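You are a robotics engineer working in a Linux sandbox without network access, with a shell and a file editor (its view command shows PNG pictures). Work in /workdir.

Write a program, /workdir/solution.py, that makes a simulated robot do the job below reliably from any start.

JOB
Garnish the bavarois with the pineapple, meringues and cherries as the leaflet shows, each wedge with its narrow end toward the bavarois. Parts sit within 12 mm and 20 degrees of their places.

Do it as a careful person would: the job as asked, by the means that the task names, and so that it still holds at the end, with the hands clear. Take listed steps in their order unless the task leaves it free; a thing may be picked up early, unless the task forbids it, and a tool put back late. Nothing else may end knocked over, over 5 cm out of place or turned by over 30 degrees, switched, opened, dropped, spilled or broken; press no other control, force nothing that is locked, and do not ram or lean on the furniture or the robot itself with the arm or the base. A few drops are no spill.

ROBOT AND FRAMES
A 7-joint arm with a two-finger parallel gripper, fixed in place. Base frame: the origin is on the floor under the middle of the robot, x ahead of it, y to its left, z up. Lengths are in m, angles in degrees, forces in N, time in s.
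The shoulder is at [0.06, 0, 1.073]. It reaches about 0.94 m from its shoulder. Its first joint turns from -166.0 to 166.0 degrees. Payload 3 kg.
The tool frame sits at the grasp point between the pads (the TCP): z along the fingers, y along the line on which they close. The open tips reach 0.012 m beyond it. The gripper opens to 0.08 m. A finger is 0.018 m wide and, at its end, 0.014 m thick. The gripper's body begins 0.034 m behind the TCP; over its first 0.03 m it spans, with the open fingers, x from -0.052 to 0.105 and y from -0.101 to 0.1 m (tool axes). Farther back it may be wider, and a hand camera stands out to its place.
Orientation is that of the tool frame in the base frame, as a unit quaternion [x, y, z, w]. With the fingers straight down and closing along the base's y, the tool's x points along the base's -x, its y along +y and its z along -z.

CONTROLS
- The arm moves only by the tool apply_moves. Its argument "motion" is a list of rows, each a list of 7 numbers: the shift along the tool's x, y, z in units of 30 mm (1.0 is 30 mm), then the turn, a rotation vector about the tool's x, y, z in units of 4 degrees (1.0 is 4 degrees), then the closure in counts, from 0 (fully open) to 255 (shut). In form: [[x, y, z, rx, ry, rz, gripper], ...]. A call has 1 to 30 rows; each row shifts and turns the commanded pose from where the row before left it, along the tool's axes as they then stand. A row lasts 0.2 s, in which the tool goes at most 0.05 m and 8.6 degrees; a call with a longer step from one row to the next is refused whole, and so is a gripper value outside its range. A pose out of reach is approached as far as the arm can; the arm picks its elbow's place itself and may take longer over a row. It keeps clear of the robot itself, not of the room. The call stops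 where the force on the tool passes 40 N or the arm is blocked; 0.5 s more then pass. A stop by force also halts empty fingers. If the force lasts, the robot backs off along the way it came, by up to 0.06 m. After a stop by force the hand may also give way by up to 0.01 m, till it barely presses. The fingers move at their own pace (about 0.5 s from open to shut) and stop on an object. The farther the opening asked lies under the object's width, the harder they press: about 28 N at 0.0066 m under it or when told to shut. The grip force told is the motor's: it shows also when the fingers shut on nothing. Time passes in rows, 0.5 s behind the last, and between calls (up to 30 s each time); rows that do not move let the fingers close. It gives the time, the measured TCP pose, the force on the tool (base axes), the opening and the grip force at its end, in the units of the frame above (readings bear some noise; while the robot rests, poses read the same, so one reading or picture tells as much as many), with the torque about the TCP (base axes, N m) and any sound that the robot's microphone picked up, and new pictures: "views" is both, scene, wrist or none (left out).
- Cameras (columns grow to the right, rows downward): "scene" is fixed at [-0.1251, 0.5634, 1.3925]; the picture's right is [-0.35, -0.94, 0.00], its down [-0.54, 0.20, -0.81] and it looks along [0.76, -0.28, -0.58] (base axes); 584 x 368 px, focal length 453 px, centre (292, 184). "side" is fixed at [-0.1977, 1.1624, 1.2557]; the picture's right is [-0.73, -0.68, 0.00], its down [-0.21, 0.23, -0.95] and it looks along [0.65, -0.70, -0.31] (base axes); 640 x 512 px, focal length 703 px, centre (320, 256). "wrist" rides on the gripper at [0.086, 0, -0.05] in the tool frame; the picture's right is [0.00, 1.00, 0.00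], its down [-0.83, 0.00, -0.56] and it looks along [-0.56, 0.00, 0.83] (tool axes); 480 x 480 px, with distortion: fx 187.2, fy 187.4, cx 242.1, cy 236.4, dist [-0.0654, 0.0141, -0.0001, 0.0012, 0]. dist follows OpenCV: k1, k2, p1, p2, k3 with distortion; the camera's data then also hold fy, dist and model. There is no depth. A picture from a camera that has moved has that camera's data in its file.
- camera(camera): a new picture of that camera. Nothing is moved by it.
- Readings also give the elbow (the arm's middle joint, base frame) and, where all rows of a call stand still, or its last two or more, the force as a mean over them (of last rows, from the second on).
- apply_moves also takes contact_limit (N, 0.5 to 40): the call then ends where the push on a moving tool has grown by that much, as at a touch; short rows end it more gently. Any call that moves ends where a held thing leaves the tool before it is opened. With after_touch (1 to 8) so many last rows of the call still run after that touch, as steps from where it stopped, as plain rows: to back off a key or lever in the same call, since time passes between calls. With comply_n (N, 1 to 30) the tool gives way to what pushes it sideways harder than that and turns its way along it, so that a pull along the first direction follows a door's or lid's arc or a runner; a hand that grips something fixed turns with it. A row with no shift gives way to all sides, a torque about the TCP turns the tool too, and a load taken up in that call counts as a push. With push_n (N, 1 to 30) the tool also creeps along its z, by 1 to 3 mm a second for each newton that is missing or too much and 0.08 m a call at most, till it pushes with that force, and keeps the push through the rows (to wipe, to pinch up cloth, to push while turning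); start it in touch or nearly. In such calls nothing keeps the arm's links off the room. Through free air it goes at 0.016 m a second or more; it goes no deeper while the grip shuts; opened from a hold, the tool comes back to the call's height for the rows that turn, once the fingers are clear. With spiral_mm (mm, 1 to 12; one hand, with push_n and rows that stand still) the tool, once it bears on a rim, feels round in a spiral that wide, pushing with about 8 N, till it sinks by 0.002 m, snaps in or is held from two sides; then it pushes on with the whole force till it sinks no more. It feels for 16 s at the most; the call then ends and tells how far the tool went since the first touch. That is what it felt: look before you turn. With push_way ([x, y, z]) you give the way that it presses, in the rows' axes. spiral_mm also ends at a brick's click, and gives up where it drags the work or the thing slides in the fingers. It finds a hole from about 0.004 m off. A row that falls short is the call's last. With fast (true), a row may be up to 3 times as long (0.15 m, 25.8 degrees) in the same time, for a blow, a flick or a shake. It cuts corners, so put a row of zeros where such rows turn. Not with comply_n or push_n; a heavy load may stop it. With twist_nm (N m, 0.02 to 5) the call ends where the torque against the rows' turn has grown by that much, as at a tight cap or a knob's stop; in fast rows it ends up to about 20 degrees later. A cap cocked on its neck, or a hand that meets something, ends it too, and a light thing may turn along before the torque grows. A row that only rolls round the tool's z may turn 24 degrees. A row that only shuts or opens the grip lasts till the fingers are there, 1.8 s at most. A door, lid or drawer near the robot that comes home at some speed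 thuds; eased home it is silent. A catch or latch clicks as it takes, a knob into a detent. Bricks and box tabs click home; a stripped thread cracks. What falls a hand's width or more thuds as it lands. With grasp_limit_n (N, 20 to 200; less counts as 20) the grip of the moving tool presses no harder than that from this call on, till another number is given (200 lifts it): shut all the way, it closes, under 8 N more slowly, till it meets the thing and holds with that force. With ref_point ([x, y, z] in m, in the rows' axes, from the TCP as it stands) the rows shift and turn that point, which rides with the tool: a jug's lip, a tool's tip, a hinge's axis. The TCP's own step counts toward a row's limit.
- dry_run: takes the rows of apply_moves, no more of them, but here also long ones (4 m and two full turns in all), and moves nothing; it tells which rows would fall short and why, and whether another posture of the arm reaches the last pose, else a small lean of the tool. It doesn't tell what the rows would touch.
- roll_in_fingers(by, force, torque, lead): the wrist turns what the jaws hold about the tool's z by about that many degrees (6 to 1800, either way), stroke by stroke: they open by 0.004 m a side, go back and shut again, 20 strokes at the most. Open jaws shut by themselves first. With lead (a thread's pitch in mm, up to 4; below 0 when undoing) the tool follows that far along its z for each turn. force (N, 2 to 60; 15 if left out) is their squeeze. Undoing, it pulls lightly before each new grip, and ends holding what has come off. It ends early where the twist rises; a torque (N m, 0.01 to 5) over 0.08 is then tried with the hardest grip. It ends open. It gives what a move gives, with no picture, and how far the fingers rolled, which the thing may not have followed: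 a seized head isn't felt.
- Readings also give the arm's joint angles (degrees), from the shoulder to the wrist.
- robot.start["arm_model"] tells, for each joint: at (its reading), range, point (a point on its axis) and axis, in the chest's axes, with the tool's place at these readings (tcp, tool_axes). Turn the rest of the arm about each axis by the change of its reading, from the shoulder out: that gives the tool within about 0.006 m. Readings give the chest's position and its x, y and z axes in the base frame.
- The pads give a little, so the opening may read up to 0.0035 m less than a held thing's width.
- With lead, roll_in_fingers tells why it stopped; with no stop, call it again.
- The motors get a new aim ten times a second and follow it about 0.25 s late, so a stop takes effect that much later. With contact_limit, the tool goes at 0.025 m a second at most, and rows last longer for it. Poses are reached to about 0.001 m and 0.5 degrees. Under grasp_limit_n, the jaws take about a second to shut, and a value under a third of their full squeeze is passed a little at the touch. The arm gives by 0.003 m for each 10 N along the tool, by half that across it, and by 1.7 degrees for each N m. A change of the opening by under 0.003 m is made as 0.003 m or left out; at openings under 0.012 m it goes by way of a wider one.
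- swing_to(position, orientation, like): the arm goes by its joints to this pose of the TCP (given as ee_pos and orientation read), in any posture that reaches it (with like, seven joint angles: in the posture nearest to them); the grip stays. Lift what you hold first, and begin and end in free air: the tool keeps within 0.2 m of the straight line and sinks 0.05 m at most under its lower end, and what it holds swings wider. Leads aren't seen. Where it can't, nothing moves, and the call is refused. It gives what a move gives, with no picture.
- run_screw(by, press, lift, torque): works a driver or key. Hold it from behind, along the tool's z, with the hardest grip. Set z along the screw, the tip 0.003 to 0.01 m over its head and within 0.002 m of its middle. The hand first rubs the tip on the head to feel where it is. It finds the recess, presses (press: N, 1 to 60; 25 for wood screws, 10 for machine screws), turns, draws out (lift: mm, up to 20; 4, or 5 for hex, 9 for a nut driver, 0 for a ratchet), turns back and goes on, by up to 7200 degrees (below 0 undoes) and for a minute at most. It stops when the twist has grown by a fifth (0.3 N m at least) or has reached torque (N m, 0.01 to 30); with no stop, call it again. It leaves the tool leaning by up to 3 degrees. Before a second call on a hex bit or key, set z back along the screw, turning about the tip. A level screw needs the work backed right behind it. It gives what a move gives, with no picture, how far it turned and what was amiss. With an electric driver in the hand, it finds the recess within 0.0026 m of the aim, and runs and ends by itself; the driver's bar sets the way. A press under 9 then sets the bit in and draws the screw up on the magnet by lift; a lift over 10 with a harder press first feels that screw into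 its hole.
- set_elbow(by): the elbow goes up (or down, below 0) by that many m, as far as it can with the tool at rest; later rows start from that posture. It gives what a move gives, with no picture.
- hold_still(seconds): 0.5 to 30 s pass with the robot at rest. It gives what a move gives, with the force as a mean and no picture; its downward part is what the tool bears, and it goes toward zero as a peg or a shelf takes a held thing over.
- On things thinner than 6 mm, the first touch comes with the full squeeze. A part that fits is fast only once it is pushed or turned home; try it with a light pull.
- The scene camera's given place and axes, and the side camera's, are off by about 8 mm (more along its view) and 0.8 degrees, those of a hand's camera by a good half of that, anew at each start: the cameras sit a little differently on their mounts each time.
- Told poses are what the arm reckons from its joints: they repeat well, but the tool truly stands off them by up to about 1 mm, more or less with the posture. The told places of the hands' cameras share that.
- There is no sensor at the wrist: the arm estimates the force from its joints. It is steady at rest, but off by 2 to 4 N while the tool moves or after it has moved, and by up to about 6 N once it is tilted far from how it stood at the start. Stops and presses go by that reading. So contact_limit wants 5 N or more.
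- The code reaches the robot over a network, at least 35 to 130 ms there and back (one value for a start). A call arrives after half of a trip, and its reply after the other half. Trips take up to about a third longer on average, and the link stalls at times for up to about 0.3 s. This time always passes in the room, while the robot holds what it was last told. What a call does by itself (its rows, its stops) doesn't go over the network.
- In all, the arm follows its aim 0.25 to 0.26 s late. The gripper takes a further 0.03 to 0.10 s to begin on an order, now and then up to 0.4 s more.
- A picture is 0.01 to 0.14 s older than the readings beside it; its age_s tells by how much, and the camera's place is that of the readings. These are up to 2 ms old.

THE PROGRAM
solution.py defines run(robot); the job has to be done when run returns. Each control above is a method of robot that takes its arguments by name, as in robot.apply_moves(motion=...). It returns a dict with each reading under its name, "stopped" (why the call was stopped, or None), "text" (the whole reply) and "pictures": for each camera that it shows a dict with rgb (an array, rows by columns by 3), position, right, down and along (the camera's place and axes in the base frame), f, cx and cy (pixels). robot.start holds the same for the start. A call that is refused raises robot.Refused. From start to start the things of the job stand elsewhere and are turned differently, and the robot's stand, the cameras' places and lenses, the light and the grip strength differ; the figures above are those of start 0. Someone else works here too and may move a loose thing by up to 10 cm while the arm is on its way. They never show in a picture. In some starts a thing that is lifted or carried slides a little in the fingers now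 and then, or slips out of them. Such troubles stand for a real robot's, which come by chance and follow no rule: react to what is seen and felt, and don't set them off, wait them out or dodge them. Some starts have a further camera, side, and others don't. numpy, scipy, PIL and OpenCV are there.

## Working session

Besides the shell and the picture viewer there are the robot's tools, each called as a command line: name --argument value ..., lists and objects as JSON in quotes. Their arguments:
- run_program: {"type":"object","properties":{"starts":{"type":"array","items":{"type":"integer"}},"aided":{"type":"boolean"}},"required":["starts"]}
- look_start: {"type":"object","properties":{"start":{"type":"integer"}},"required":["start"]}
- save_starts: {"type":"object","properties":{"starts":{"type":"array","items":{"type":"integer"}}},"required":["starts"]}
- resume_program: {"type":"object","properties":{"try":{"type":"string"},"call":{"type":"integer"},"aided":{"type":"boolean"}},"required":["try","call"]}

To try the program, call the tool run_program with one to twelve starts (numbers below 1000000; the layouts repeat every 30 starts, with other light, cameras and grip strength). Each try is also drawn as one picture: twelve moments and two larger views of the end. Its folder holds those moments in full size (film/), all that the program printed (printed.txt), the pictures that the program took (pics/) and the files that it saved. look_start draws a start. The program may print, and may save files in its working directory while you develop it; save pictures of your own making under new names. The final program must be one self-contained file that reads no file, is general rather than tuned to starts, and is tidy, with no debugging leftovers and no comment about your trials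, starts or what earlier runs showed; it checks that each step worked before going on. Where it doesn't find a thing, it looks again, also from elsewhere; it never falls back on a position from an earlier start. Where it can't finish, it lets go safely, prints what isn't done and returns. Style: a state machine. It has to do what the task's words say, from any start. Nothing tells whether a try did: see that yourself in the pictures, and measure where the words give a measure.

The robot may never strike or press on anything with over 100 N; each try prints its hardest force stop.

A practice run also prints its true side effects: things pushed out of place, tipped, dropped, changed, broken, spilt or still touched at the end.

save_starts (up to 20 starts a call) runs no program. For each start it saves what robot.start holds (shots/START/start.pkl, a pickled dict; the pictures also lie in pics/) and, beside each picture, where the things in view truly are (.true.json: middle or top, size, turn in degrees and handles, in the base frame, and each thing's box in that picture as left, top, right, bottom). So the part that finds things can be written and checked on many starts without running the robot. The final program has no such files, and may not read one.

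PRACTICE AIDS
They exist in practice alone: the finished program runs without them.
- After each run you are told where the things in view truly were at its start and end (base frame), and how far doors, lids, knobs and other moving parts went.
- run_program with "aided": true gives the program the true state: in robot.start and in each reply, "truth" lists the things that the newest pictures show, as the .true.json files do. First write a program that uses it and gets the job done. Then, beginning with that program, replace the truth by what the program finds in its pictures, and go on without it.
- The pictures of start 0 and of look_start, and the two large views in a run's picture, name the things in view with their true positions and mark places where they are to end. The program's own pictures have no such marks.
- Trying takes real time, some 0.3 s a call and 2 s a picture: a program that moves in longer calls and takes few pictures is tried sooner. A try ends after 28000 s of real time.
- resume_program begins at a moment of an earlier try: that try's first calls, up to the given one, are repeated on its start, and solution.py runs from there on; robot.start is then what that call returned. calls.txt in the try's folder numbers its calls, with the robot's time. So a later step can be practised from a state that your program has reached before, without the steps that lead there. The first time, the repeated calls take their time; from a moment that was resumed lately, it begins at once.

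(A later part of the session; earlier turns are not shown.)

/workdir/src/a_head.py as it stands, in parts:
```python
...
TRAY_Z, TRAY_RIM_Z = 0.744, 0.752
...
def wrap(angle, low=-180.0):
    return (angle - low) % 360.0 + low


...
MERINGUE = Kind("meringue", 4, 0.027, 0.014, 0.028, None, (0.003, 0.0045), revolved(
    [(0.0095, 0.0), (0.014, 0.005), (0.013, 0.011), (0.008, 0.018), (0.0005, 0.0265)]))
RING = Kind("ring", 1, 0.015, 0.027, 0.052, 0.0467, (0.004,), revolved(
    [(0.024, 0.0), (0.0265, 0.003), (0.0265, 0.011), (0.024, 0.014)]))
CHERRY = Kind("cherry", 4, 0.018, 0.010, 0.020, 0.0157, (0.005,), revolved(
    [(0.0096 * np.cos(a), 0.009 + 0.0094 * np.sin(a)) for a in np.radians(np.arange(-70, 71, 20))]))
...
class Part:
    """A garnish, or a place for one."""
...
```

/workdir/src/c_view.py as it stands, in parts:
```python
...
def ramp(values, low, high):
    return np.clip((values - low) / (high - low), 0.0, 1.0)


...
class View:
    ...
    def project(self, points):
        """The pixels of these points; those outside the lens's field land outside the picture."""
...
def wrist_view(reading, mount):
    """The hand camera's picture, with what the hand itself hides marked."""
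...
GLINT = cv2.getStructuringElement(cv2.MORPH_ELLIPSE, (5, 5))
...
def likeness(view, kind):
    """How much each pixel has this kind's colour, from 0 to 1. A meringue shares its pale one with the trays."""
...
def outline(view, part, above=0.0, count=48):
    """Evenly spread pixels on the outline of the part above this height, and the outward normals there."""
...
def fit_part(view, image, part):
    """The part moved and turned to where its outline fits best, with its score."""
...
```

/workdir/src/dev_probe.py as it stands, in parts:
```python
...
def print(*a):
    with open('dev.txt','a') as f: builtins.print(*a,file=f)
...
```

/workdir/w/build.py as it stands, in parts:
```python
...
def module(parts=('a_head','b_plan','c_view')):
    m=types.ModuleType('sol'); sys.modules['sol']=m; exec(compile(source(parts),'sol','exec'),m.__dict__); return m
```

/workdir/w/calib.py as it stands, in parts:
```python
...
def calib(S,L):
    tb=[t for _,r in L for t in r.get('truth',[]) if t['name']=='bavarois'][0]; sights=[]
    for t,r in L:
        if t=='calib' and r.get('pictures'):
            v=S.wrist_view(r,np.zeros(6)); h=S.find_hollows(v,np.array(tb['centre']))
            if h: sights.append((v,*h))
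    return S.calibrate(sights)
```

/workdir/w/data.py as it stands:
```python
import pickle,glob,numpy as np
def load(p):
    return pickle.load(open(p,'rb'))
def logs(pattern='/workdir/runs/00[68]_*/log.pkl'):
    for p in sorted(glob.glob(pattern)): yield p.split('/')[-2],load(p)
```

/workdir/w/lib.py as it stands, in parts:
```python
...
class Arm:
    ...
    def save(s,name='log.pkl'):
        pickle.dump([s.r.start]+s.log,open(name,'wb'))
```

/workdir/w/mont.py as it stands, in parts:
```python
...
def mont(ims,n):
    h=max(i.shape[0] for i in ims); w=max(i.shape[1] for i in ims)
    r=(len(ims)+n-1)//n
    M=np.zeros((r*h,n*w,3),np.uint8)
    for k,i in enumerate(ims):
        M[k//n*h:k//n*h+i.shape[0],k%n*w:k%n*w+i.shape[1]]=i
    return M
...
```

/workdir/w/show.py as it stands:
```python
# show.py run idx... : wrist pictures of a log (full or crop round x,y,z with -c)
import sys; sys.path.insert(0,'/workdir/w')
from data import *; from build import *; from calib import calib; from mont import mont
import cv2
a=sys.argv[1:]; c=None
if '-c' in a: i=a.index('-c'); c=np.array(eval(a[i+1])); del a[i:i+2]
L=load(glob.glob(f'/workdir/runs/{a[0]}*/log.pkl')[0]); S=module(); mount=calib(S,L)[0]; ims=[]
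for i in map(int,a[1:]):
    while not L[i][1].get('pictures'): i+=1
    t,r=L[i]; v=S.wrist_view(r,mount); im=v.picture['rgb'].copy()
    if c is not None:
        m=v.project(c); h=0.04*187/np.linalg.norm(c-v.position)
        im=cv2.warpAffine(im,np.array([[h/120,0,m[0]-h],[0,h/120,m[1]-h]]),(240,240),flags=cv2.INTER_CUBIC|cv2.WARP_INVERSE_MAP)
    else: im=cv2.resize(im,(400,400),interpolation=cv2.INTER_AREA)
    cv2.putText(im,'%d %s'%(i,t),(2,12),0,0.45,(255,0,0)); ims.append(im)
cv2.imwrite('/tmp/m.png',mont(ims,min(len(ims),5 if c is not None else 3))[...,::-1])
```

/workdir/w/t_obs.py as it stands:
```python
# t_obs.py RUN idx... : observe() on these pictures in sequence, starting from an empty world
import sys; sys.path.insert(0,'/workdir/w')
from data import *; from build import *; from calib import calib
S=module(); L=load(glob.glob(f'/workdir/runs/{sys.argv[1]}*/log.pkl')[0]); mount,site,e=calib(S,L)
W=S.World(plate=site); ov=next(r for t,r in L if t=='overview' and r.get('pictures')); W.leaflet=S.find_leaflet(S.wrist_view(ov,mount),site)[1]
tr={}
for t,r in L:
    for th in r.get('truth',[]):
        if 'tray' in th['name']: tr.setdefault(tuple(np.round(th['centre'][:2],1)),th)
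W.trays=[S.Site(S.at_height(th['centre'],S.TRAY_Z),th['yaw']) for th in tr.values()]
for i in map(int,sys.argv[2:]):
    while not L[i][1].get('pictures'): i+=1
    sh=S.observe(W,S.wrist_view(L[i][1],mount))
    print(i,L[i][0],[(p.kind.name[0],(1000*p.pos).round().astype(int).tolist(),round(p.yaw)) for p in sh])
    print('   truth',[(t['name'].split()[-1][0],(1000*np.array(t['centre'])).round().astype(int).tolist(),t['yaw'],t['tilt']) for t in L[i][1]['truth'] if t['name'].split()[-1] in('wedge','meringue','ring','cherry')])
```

View /workdir/runs/027_start7/film.png

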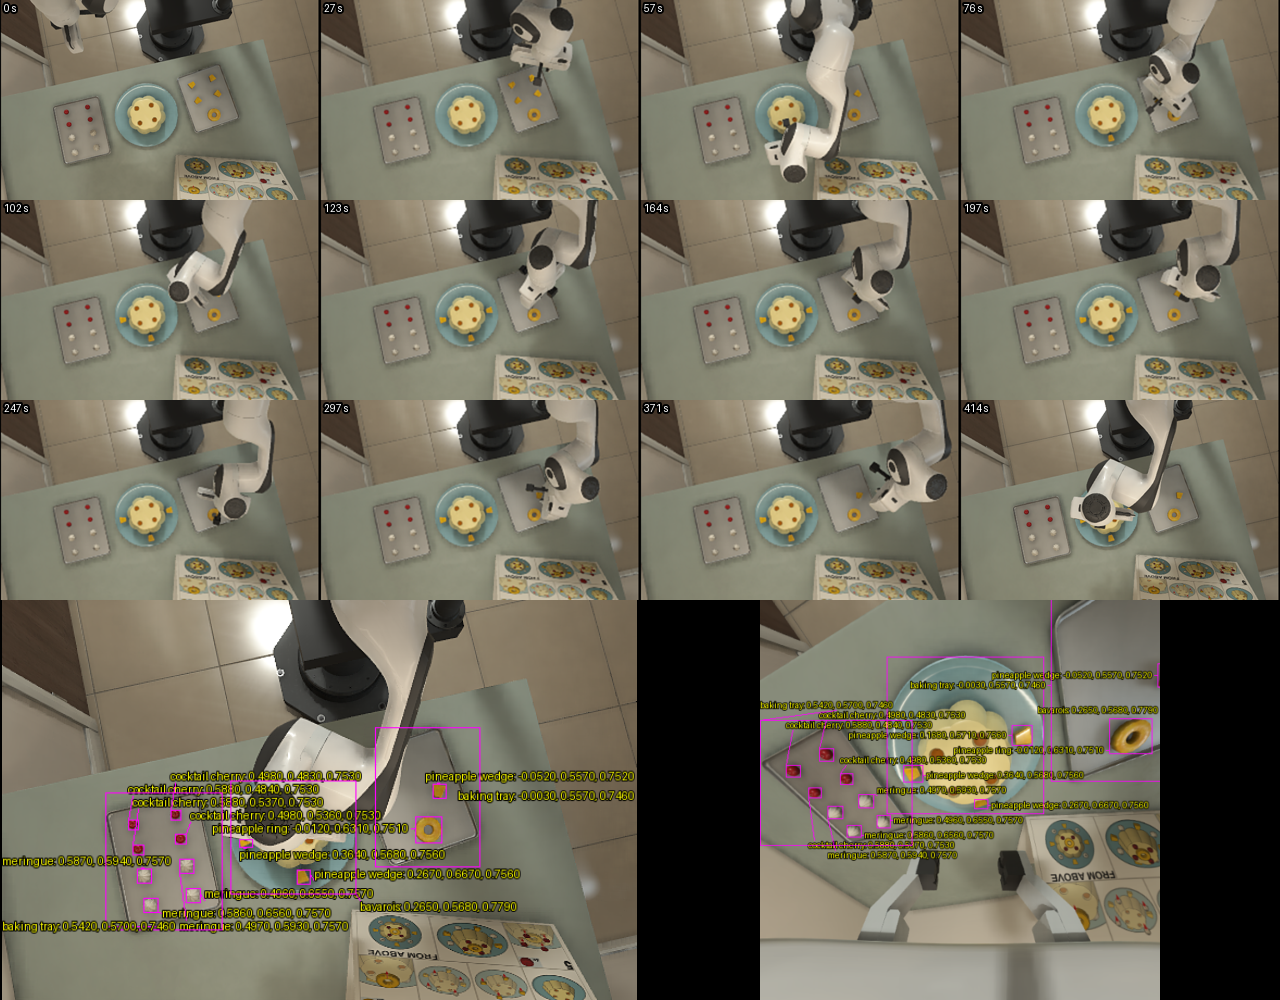

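```bash
cd /workdir && python3 - <<'E'
import pickle,numpy as np,glob
np.set_printoptions(linewidth=200,suppress=True)
for p in sorted(glob.glob('runs/01[67]*/log.pkl')+glob.glob('runs/027*/log.pkl')):
    L=pickle.load(open(p,'rb')); J=np.array([r['joint angles'] for t,r in L if 'joint angles' in r])
    print(p.split('/')[1],J.min(0).round().astype(int),J.max(0).round().astype(int), sum('out of reach' in r.get('text','') for t,r in L))
L=pickle.load(open('runs/027_start7/log.pkl','rb'))
for t,r in L[:40]:
    if not r.get('pictures') or t=='start': print(t,np.round(r['ee_pos'],2),np.round(r['joint angles']).astype(int),np.round(r['elbow'],2))
print(L[0][1]['arm_model'])
E
```

```text
016_start0 [ -31  -20   -3   50  -94   -8 -158] [ 30  82  80 149  52  86  86] 0
017_start1 [   6  -14   -5   53  -97   -7 -165] [ 91  82  64 153  28  83  97] 0
017_start2 [  -9  -40  -50   58  -97    2 -178] [ 58  67  42 161 102  74  80] 0
017_start20 [   7  -17  -12   25  -93    0 -167] [ 79  96  60 144  45  88  81] 0
017_start24 [ -60  -27  -17   48  -97  -12 -173] [ 72  77  88 155  25  79 119] 0
017_start29 [ -25  -28  -26   72  -63  -13 -176] [ 60  68  46 158  76  72  73] 0
017_start3 [ -30  -27    1   53  -99  -12 -167] [ 62  78  96 165  19  77  82] 0
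027_start10 [  12  -16    1   60  -76   -5 -166] [ 68  76  70 152  44  87  83] 0
027_start11 [-144  -73    5   65  -76  -16 -164] [ 43  55 161 154  84  84  84] 0
027_start12 [   3  -21  -28   46  -84   -9 -173] [ 68  84  63 162  40  82  93] 0
027_start5 [ -12  -27   -7   62  -94   -9 -170] [ 73  72  79 163  30  76  79] 0
027_start6 [ -82  -38   -4   56  -84   -5 -165] [-16  78  66 154  38  84  82] 0
027_start7 [ -88  -72    1   59  -39    4 -206] [ 57  38 165 158  66  82  86] 33
027_start8 [-126  -58    0   53  -98   -1 -167] [ 22  71 142 166 112  76  85] 0
027_start9 [ -15  -20  -50   64  -56   -4 -190] [ 81  70  48 144  80  84  79] 0
start [0.41 0.25 1.04] [ 35 -17   1 142   0  55  35] [ 0.05 -0.01  1.4 ]
overview [0.22 0.43 1.08] [ 56 -17  13 135   4  62  -3] [ 0.04 -0.    1.4 ]
calib [0.26 0.58 0.9 ] [ 57  24  14 113  -9  44  86] [0.15 0.18 1.33]
calib [0.26 0.58 0.93] [ 45  23  27 112 -14  48   9] [0.17 0.16 1.33]
calib [0.26 0.58 0.88] [ 34  32  39 112 -28  45 -72] [0.22 0.17 1.3 ]
calib [0.26 0.58 0.91] [  20   38   56  110  -39   53 -155] [0.25 0.14 1.3 ]
tray [-0.03  0.46  0.91] [   0    4   98  150  -35   22 -116] [0.07 0.08 1.39]
tray [-0.03  0.5   0.87] [ -24  -17  129  144   12   14 -150] [-0.04  0.12  1.36]
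tray [0.48 0.49 0.91] [ -81  -35  130  115   31   33 -164] [0.09 0.23 1.3 ]
tray [0.48 0.55 0.87] [ -87  -44  137  103   34   34 -165] [0.1  0.27 1.26]
hover [-0.04  0.48  0.82] [-57 -27 160 123  10  52 -12] [-0.03  0.19  1.32]
near [-0.04  0.48  0.78] [-61 -31 164 123  10  48 -11] [-0.03  0.21  1.3 ]
grasp [-0.04  0.48  0.77] [-61 -32 164 122  11  47 -10] [-0.03  0.22  1.3 ]
grasp [-0.04  0.48  0.76] [-61 -34 164 122  13  46 -10] [-0.04  0.22  1.29]
grasp [-0.04  0.48  0.76] [-61 -34 164 122  13  46 -10] [-0.04  0.22  1.29]
grasp [-0.04  0.48  0.79] [-60 -30 162 123  12  48  -9] [-0.03  0.21  1.31]
carry [0.27 0.67 0.79] [-84 -69 140  61  31  80 -28] [0.08 0.32 1.13]
carry [0.27 0.67 0.77] [-84 -72 141  59  32  80 -27] [0.08 0.32 1.11]
carry [0.27 0.67 0.77] [-84 -72 141  59  32  80 -27] [0.08 0.32 1.11]
carry [0.27 0.67 0.81] [-83 -68 139  61  32  82 -28] [0.07 0.32 1.14]
check [0.25 0.64 0.94] [-71 -46 133  82  25  78 -40] [0.03 0.27 1.25]
hover [0.04 0.56 0.82] [-55 -29 150 130 -15  16 -98] [-0.03  0.2   1.31]
near [0.04 0.56 0.78] [-58 -34 153 129 -16  13 -96] [-0.04  0.22  1.29]
grasp [0.04 0.56 0.76] [-59 -37 154 128 -16  11 -95] [-0.04  0.23  1.28]
grasp [0.04 0.56 0.76] [-59 -37 154 128 -16  11 -95] [-0.04  0.23  1.28]
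{'at': [34.86, -17.1, 0.7, 142.22, 0.26, 54.85, 35.41], 'range': [[-164.0, 164.0], [-99.0, 99.0], [-164.0, 164.0], [6.0, 174.0], [-164.0, 164.0], [-33.0, 179.0], [-209.0, 119.0]], 'point': [[0.06, 0.0, 0.0], [0.06, 0.0, 0.0], [-0.0163, -0.0531, 0.302], [0.0479, -0.0072, 0.3263], [0.3424, 0.2024, 0.1729], [0.3424, 0.2024, 0.1729], [0.4142, 0.2534, 0.0659]], 'axis': [[0.0, 0.0, 1.0], [-0.5716, 0.8205, 0.0], [-0.2413, -0.1681, 0.9558], [-0.5811, 0.8138, -0.0036], [0.6669, 0.4737, -0.5752], [-0.579, 0.8154, 0.0002], [0.0003, 0.0005, -1.0]], 'slides': [False, False, False, False, False, False, False], 'tcp': [0.4143, 0.2535, -0.0341], 'tool_axes': [[-1.0, 0.0006, -0.0003], [0.0006, 1.0, 0.0005], [0.0003, 0.0005, -1.0]]}
```

View /workdir/shots/7/pics/000_side.png

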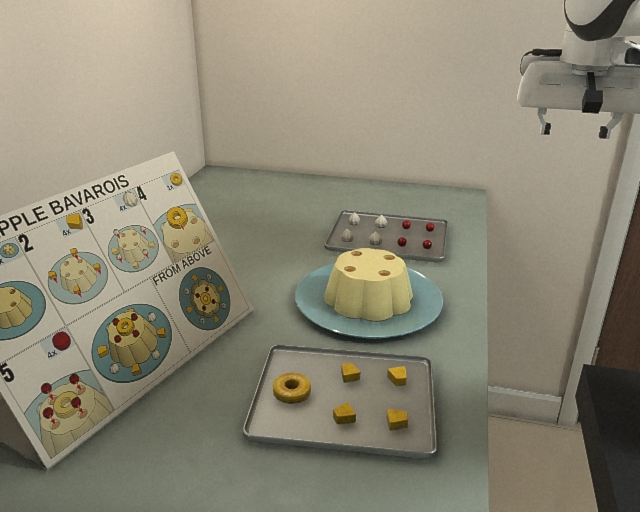

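```bash
cd /workdir && head -16 runs/027_start7/calls.txt | cut -c1-150; cat > solution.py <<'E'
import numpy as np
def run(robot):
    def show(t,r): print(t,r['clock'],r['ee_pos'],r['joint angles'],r['elbow'],[l for l in r['text'].split('\n') if l.split(':')[0] not in robot.start])
    show('start',robot.start)
    for k in range(2):
        show('elbow',robot.set_elbow(by=0.2))
    r=robot.apply_moves(motion=[[0,0,-1,0,0,0,0]]*6+[[0]*7]); show('up',r)
    az=np.degrees(np.arctan2(r['ee_pos'][1],r['ee_pos'][0]-0.06))
    r=robot.swing_to(position=r['ee_pos'],orientation=r['orientation'],like=[az,0,0,120,0,50,r['joint angles'][6]]); show('swing',r)
E
```

```text
1 3.4 s apply_moves
2 3.4 s camera
3 11.0 s apply_moves
4 11.1 s camera
5 14.7 s apply_moves
6 14.8 s camera
7 18.9 s apply_moves
8 18.9 s camera
9 22.8 s apply_moves
10 22.8 s camera
11 27.2 s apply_moves
12 27.2 s camera
13 30.1 s apply_moves
14 30.2 s camera
15 35.9 s apply_moves
16 36.0 s camera
```

resume_program --try "027_start7" --call 10 --aided true

```text
start 7: the program ran to its end; ended at 28 s after 4 calls; force stops 0; side effects: none; picture: runs/028_start7/film.png
truly, at the start (base frame, m): pineapple ring middle [-0.012, 0.631, 0.751], turned 6.0 degrees; pineapple wedge middle [0.05, 0.487, 0.752], turned 26.0 degrees; meringue middle [0.586, 0.656, 0.757], turned 1.0 degrees; cocktail cherry middle [0.588, 0.537, 0.753], turned 1.0 degrees; pineapple wedge middle [-0.04, 0.477, 0.752], turned 106.0 degrees; meringue middle [0.496, 0.655, 0.757], turned 1.0 degrees; cocktail cherry middle [0.498, 0.536, 0.753], turned 1.0 degrees; pineapple wedge middle [0.042, 0.559, 0.752], turned -149.0 degrees; meringue middle [0.587, 0.594, 0.757], turned 1.0 degrees; cocktail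 cherry middle [0.588, 0.484, 0.753], turned 1.0 degrees; pineapple wedge middle [-0.048, 0.549, 0.752], turned -54.0 degrees; meringue middle [0.497, 0.593, 0.757], turned 1.0 degrees; cocktail cherry middle [0.498, 0.483, 0.753], turned 1.0 degrees; bavarois middle [0.265, 0.568, 0.779], turned 0.0 degrees
truly, at the end (base frame, m): pineapple ring middle [-0.012, 0.631, 0.751], turned 6.0 degrees; pineapple wedge middle [0.05, 0.487, 0.752], turned 26.0 degrees; meringue middle [0.586, 0.656, 0.757], turned 1.0 degrees; cocktail cherry middle [0.588, 0.537, 0.753], turned 1.0 degrees; pineapple wedge middle [-0.04, 0.477, 0.752], turned 106.0 degrees; meringue middle [0.496, 0.655, 0.757], turned 1.0 degrees; cocktail cherry middle [0.498, 0.536, 0.753], turned 1.0 degrees; pineapple wedge middle [0.042, 0.559, 0.752], turned -149.0 degrees; meringue middle [0.587, 0.594, 0.757], turned 1.0 degrees; cocktail cherry middle [0.588, 0.484, 0.753], turned 1.0 degrees; pineapple wedge middle [-0.048, 0.549, 0.752], turned -54.0 degrees; meringue middle [0.497, 0.593, 0.757], turned 1.0 degrees; cocktail cherry middle [0.498, 0.483, 0.753], turned 1.0 degrees; bavarois middle [0.265, 0.568, 0.779], turned 0.0 degrees; baking tray middle [-0.003, 0.557, 0.746], turned 6.0 degrees; baking tray middle [0.542, 0.57, 0.746], turned 1.0 degrees
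start 22.8 [0.2644, 0.5802, 0.9104] [20.2, 37.5, 55.7, 110.4, -38.9, 53.1, -155.3] [0.2518, 0.1431, 1.2949] []
elbow 24.6 [0.2638, 0.5803, 0.9099] [57.9, 23.4, 13.4, 112.6, -7.5, 44.7, -175.0] [0.15, 0.179, 1.331] ['out of reach, approached as far as the arm can: row 1']
elbow 25.4 [0.2642, 0.5802, 0.9098] [57.8, 23.4, 13.5, 112.6, -7.6, 44.7, -174.9] [0.15, 0.179, 1.331] ['out of reach, approached as far as the arm can: row 1']
up 27.4 [0.2642, 0.5796, 1.0906] [54.6, 11.2, 17.3, 101.8, -3.6, 67.4, -177.5] [0.1201, 0.1269, 1.368] ["joints allow a turn about the tool's z of: [300.0, -30.0]"]
swing 28.2 [0.2643, 0.5797, 1.0903] [54.6, 11.2, 17.3, 101.8, -3.6, 67.4, -177.5] [0.1201, 0.1269, 1.368] []
```

resume_program --try "027_start7" --call 14 --aided true

```text
start 7: the program ran to its end; ended at 39 s after 4 calls; force stops 0; side effects: none; picture: runs/029_start7/film.png
truly, at the start (base frame, m): pineapple ring middle [-0.012, 0.631, 0.751], turned 6.0 degrees; pineapple wedge middle [0.05, 0.487, 0.752], turned 26.0 degrees; meringue middle [0.586, 0.656, 0.757], turned 1.0 degrees; cocktail cherry middle [0.588, 0.537, 0.753], turned 1.0 degrees; pineapple wedge middle [-0.04, 0.477, 0.752], turned 106.0 degrees; meringue middle [0.496, 0.655, 0.757], turned 1.0 degrees; cocktail cherry middle [0.498, 0.536, 0.753], turned 1.0 degrees; pineapple wedge middle [0.042, 0.559, 0.752], turned -149.0 degrees; meringue middle [0.587, 0.594, 0.757], turned 1.0 degrees; cocktail cherry middle [0.588, 0.484, 0.753], turned 1.0 degrees; pineapple wedge middle [-0.048, 0.549, 0.752], turned -54.0 degrees; meringue middle [0.497, 0.593, 0.757], turned 1.0 degrees; cocktail cherry middle [0.498, 0.483, 0.753], turned 1.0 degrees; bavarois middle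 [0.265, 0.568, 0.779], turned 0.0 degrees
truly, at the end (base frame, m): pineapple ring middle [-0.012, 0.631, 0.751], turned 6.0 degrees; pineapple wedge middle [0.05, 0.487, 0.752], turned 26.0 degrees; meringue middle [0.586, 0.656, 0.757], turned 1.0 degrees; cocktail cherry middle [0.588, 0.537, 0.753], turned 1.0 degrees; pineapple wedge middle [-0.04, 0.477, 0.752], turned 106.0 degrees; meringue middle [0.496, 0.655, 0.757], turned 1.0 degrees; cocktail cherry middle [0.498, 0.536, 0.753], turned 1.0 degrees; pineapple wedge middle [0.042, 0.559, 0.752], turned -149.0 degrees; meringue middle [0.587, 0.594, 0.757], turned 1.0 degrees; cocktail cherry middle [0.588, 0.484, 0.753], turned 1.0 degrees; pineapple wedge middle [-0.048, 0.549, 0.752], turned -54.0 degrees; meringue middle [0.497, 0.593, 0.757], turned 1.0 degrees; cocktail cherry middle [0.498, 0.483, 0.753], turned 1.0 degrees; baking tray middle [-0.003, 0.557, 0.746], turned 6.0 degrees; bavarois middle [0.265, 0.568, 0.779], turned 0.0 degrees
start 30.2 [-0.0304, 0.4957, 0.8738] [-24.2, -16.8, 129.4, 144.4, 12.3, 13.8, -150.2] [-0.0432, 0.1161, 1.3599] []
elbow 31.3 [-0.0302, 0.4952, 0.8731] [-35.3, -13.7, 138.4, 144.8, -0.7, 13.1, -140.7] [-0.018, 0.1231, 1.3651] ['out of reach, approached as far as the arm can: row 1']
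elbow 32.2 [-0.0302, 0.4953, 0.8732] [-35.3, -13.7, 138.4, 144.8, -0.7, 13.1, -140.7] [-0.018, 0.1231, 1.3651] ['out of reach, approached as far as the arm can: row 1']
up 34.2 [-0.0485, 0.4528, 1.0475] [-31.0, 23.3, 138.1, 143.2, -34.8, 48.1, -115.9] [0.147, 0.0118, 1.3881] ["joints allow a turn about the tool's z of: [240.0, -110.0]"]
swing 38.8 [-0.0486, 0.4529, 1.0471] [101.9, -17.5, 3.8, 144.8, -12.6, 41.9, -131.9] [0.0581, -0.017, 1.3991] []
```

```bash
cd /workdir && python3 w/show.py 027_start7 78 80 83 86 -c '(-0.048,0.549,0.752)' && cp /tmp/m.png /tmp/m1.png && sed -n 8,22p runs/027_start8/dev.txt | cut -c1-160; python3 w/t_obs.py 027_start8 39 41 | cut -c1-420;  python3 w/t_obs.py 027_start7 76 78 80 83 86 | grep -v truth
```

```text
   56   26 carry   > place    open 24.1/15.8 rel [-1.4  0.2  8.5] tilt 1
   61   27 place   > inspect  
   63   31 inspect > choose   placed [ 0.6 -0.1] y-1 n 4414
   63   33 choose  > approach wedge [0.289 0.315 0.744] -> [0.624 0.109 0.748] cost 0.45 lean 20 h 16.4 turn -78 -55
   70   33 approach> choose   err [14.3 47.6] y16 n 3414
   70   35 choose  > search   
   79   35 search  > choose    n 4414
   79   41 choose  > approach wedge [0.307 0.373 0.744] -> [0.624 0.109 0.748] cost 0.42 lean 20 h 16.4 turn -66 -55
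   82   41 approach> choose   err [0.4 0.6] y2 n 3414
   82   43 choose  > search   
   85   43 search  > choose    n 4414
   85   45 choose  > approach wedge [0.341 0.363 0.744] -> [0.624 0.109 0.748] cost 0.43 lean 20 h 16.4 turn 106 -55
   93   45 approach> align    err [-0.8  0.3] y2 n 4414
   95   47 align   > grasp    err [-0.8  0.3] y1 n 4414
  100   49 grasp   > carry    open 23.6/13.4 rel [-3.7 -0.1  8.3] tilt 1
40 search [('r', [368, 450, 744], 0), ('w', [280, 429, 744], 252), ('w', [342, 364, 744], 160), ('w', [306, 373, 744], 350)]
   truth [('r', [367, 450, 751], -47.0, 0), ('w', [307, 374, 752], -8.0, 0), ('m', [822, 25, 757], -46.0, 0), ('c', [737, -58, 753], -46.0, 0), ('w', [486, 247, 756], 134.0, 0), ('m', [759, 89, 757], -46.0, 0), ('c', [674, 6, 753], -46.0, 0), ('w', [341, 364, 752], 158.0, 0), ('m', [778, -18, 757], -46.0, 0), ('c', [699, -95, 753], -46.0, 0), ('w', [280, 430, 752], -107.0, 0), ('m', [714, 46, 757], -46.0, 0), ('c', [
42 hover [('w', [279, 430, 744], 248), ('w', [307, 372, 744], 358)]
   truth [('r', [367, 450, 751], -47.0, 0), ('w', [307, 374, 752], -8.0, 0), ('m', [822, 25, 757], -46.0, 0), ('c', [737, -58, 753], -46.0, 0), ('w', [486, 247, 756], 134.0, 0), ('m', [759, 89, 757], -46.0, 0), ('c', [674, 6, 753], -46.0, 0), ('w', [341, 364, 752], 158.0, 0), ('m', [778, -18, 757], -46.0, 0), ('c', [699, -95, 753], -46.0, 0), ('w', [280, 430, 752], -107.0, 0), ('m', [714, 46, 757], -46.0, 0), ('c', [
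77 recover [('r', [-11, 632, 744], 0), ('w', [-48, 549, 744], 304)]
79 hover [('w', [-50, 550, 744], 318)]
82 hover [('r', [-10, 632, 744], 0), ('w', [-47, 550, 744], 664)]
85 hover [('w', [-50, 549, 744], 678)]
88 hover [('r', [-10, 632, 744], 0), ('w', [-48, 550, 744], 1024)]
```

```bash
cd /workdir && python3 w/show.py 027_start8 41 -c '(0.32,0.37,0.752)' && python3 -c "
from PIL import Image
a=Image.open('/tmp/m1.png');b=Image.open('/tmp/m.png');im=Image.new('RGB',(a.width+b.width,a.height));im.paste(a,(0,0));im.paste(b,(a.width,0));im.save('/tmp/m.png')"
```

```text
(no output)
```

View /tmp/m.png

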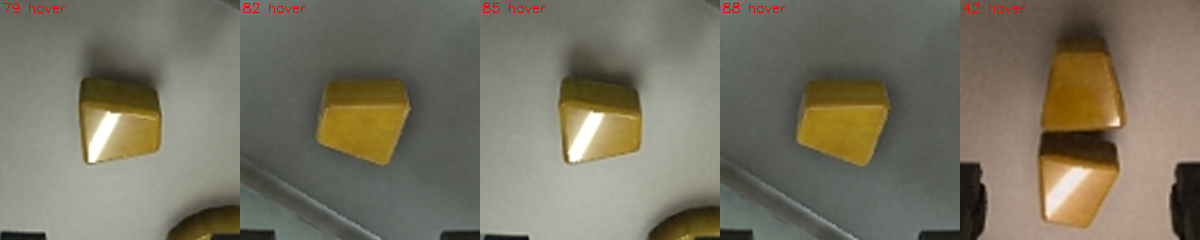

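```bash
cd /workdir && cat > w/t_like.py <<'E'
# t_like.py RUN:idx:x,y ... : picture, likeness and outline round a wedge
import sys,os; sys.path.insert(0,'/workdir/w')
from data import *; from build import *; from calib import calib; from mont import mont
import cv2
S=module(); exec(os.environ.get('X',''),S.__dict__); ims=[]
for a in sys.argv[1:]:
    run,i,xy=a.split(':'); i=int(i); c=np.array([*map(float,xy.split(',')),0.744])
    L=load(glob.glob(f'/workdir/runs/{run}/log.pkl')[0]); mount=calib(S,L)[0]
    while not L[i][1].get('pictures'): i+=1
    v=S.wrist_view(L[i][1],mount); like=S.likeness(v,S.WEDGE)*v.clear
    sc,p=S.fit_part(v,like,S.Part(S.WEDGE,c)); th=min((t for t in L[i][1]['truth'] if 'wedge' in t['name']),key=lambda t:np.linalg.norm(t['centre']-c))
    print(a,'%.2f'%sc,(1000*(p.pos-th['centre'])[:2]).round(1),round(S.wrap(p.yaw-th['yaw'])))
    m=v.project(c+0.008*S.UP); h=0.03*187/np.linalg.norm(c-v.position); M=np.array([[h/100,0,m[0]-h],[0,h/100,m[1]-h]])
    for im in (v.picture['rgb'],np.uint8(np.dstack([255*like]*3))):
        im=cv2.warpAffine(im,M,(200,200),flags=cv2.INTER_LINEAR|cv2.WARP_INVERSE_MAP)
        for q in S.outline(v,p)[0]: cv2.circle(im,tuple(np.round((q-M[:,2])/M[0,0]).astype(int)),1,(255,0,0))
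        ims.append(im)
cv2.imwrite('/tmp/m.png',mont(ims,6)[...,::-1])
E
python3 w/t_like.py 027_start7:78:-0.048,0.549 027_start8:41:0.307,0.374 027_start8:41:0.341,0.364
```

```text
027_start7:78:-0.048,0.549 0.17 [-1.7  0.8] 8
027_start8:41:0.307,0.374 0.15 [ 0.  -1.6] 8
027_start8:41:0.341,0.364 -0.00 [-9.1 -9.1] -164
```

View /tmp/m.png

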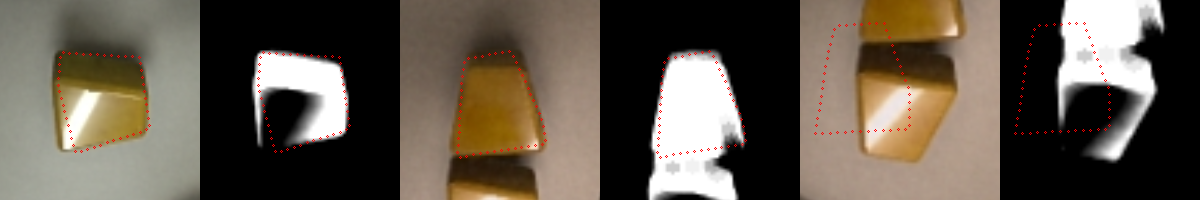

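```bash
cd /workdir && cat > /tmp/x.py <<'E'
def likeness(view, kind):
    if kind is CHERRY:
        return ramp(view.red + 0.5 * np.minimum(view.blue, 0.0), 0.3, 0.7)
    if kind is MERINGUE:
        pale = ramp(view.blue, -0.65, -0.5) * ramp(view.red, -0.14, -0.06) * (1 - ramp(view.red, 0.35, 0.5))
        return pale * ramp(view.light - np.median(view.light), -1.0, -0.7)
    size = view.picture["f"] * RING.width / (view.position[2] - TRAY_Z)
    def over_ground(values, low, high):
        ground = cv2.medianBlur(np.uint8(255 * ramp(values, low, high)), int(np.clip(2.6 * size, 61, 241)) | 1)
        return values - low - ground * np.float32((high - low) / 255)
    yellow = over_ground(-view.blue - np.maximum(view.red - 0.4, 0.0), -0.1, 0.6)
    bright = over_ground(view.light, 2.5, 5.6)
    flesh = ramp(yellow, 0.25, 0.65)
    glare = np.maximum(ramp(bright, 0.0, 0.15) * ramp(yellow, 0.04, 0.16), ramp(bright, 0.3, 0.45))
    beside = cv2.dilate(flesh, cv2.getStructuringElement(cv2.MORPH_ELLIPSE, (int(0.35 * size) | 1,) * 2))
    return cv2.morphologyEx(np.maximum(flesh, glare * beside), cv2.MORPH_CLOSE, GLINT)
E
X="$(cat /tmp/x.py)" python3 w/t_like.py 027_start7:78:-0.048,0.549 027_start8:41:0.307,0.374 027_start8:41:0.341,0.364; cp /tmp/m.png /tmp/m1.png; nproc; time python3 w/t_fp.py 017,027 hover,near,check,tray | grep -E "wedge|ring "; cp /tmp/m.png /tmp/m2.png; X="$(cat /tmp/x.py)" python3 w/t_fp.py 017,027 hover,near,check,tray| grep -E "wedge|ring "
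```

```text
027_start7:78:-0.048,0.549 0.64 [0.4 0. ] 1
027_start8:41:0.307,0.374 0.32 [ 1.2 -1.6] 4
027_start8:41:0.341,0.364 0.25 [-0.4 -0.8] -110
2
ring      true   n 119 [0.24 0.3  0.61 0.76 0.82 0.85 0.89] err [1.5 2.6 3.4] [0. 0. 0.]
wedge     miss   n   9 [0. 0. 0. 0. 0. 0. 0.]
wedge     true   n 456 [0.23 0.47 0.55 0.68 0.76 0.83 0.9 ] err [1.2 2.1 3.8] [1. 2. 5.]
ring      miss   n   1 [0. 0. 0. 0. 0. 0. 0.]
ring      true   n 119 [0.29 0.53 0.66 0.72 0.77 0.82 0.85] err [1.7 2.9 3.7] [0. 0. 0.]
wedge     false  n  22 [0.22 0.23 0.23 0.25 0.28 0.32 0.33]
wedge     miss   n   3 [0. 0. 0. 0. 0. 0. 0.]
wedge     true   n 474 [0.23 0.5  0.58 0.69 0.75 0.82 0.9 ] err [1.2 2.3 4.8] [1.  2.5 5. ]
real	3m58.539s
user	7m2.414s
sys	0m8.278s
```

View /tmp/m1.png

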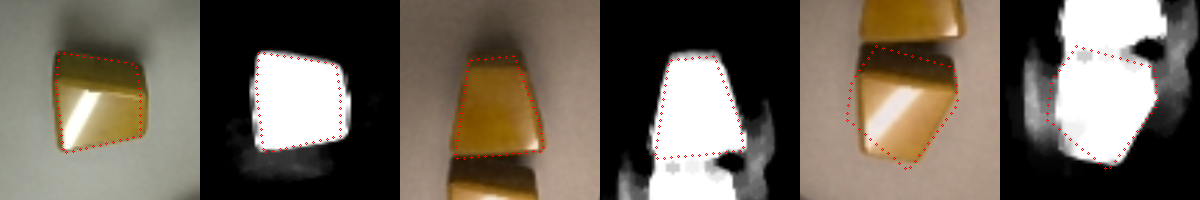

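View /tmp/m.png

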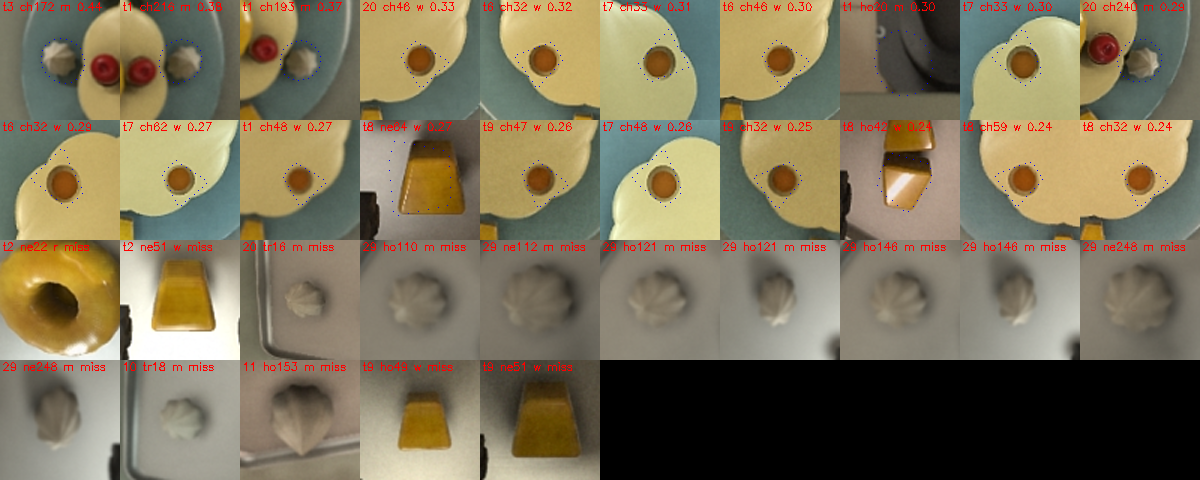

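```bash
cd /workdir; ls runs | tail -4
```

```text
027_start8
027_start9
028_start7
029_start7
```

```bash
cd /workdir && python3 - <<'E'
s=open('/tmp/x.py').read()
a=s.index("    glare =")
s=s[:a]+'''    span = int(0.5 * size) | 1
    between = cv2.morphologyEx(flesh, cv2.MORPH_CLOSE, cv2.getStructuringElement(cv2.MORPH_ELLIPSE, (span, span)))
    return cv2.morphologyEx(np.maximum(flesh, between * ramp(bright, -0.15, 0.05)), cv2.MORPH_CLOSE, GLINT)
'''
open('/tmp/x.py','w').write(s)
E
X="$(cat /tmp/x.py)" python3 w/t_like.py 027_start7:78:-0.048,0.549 027_start8:41:0.307,0.374 027_start8:41:0.341,0.364; cp /tmp/m.png /tmp/m1.png; time X="$(cat /tmp/x.py)" python3 w/t_fp.py 017,027 hover,near,check,tray| grep -E "wedge|ring "; python3 -c "
from PIL import Image
a=Image.open('/tmp/m1.png');b=Image.open('/tmp/m.png');im=Image.new('RGB',(max(a.width,b.width),a.height+b.height));im.paste(a,(0,0));im.paste(b,(0,a.height));im.save('/tmp/m.png')"
```

```text
027_start7:78:-0.048,0.549 0.40 [-1.3 -0.4] 2
027_start8:41:0.307,0.374 0.31 [ 1.2 -1.6] 0
027_start8:41:0.341,0.364 0.12 [-3.3  0.4] -98
ring      true   n 119 [0.28 0.32 0.57 0.77 0.82 0.86 0.89] err [1.4 2.5 3.4] [0. 0. 0.]
wedge     false  n   6 [0.7  0.7  0.72 0.72 0.73 0.74 0.75]
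wedge     true   n 457 [0.22 0.48 0.56 0.68 0.75 0.82 0.9 ] err [1.2 2.1 3.8] [1.  2.5 5. ]
real	4m13.375s
user	7m23.163s
sys	0m7.799s
```

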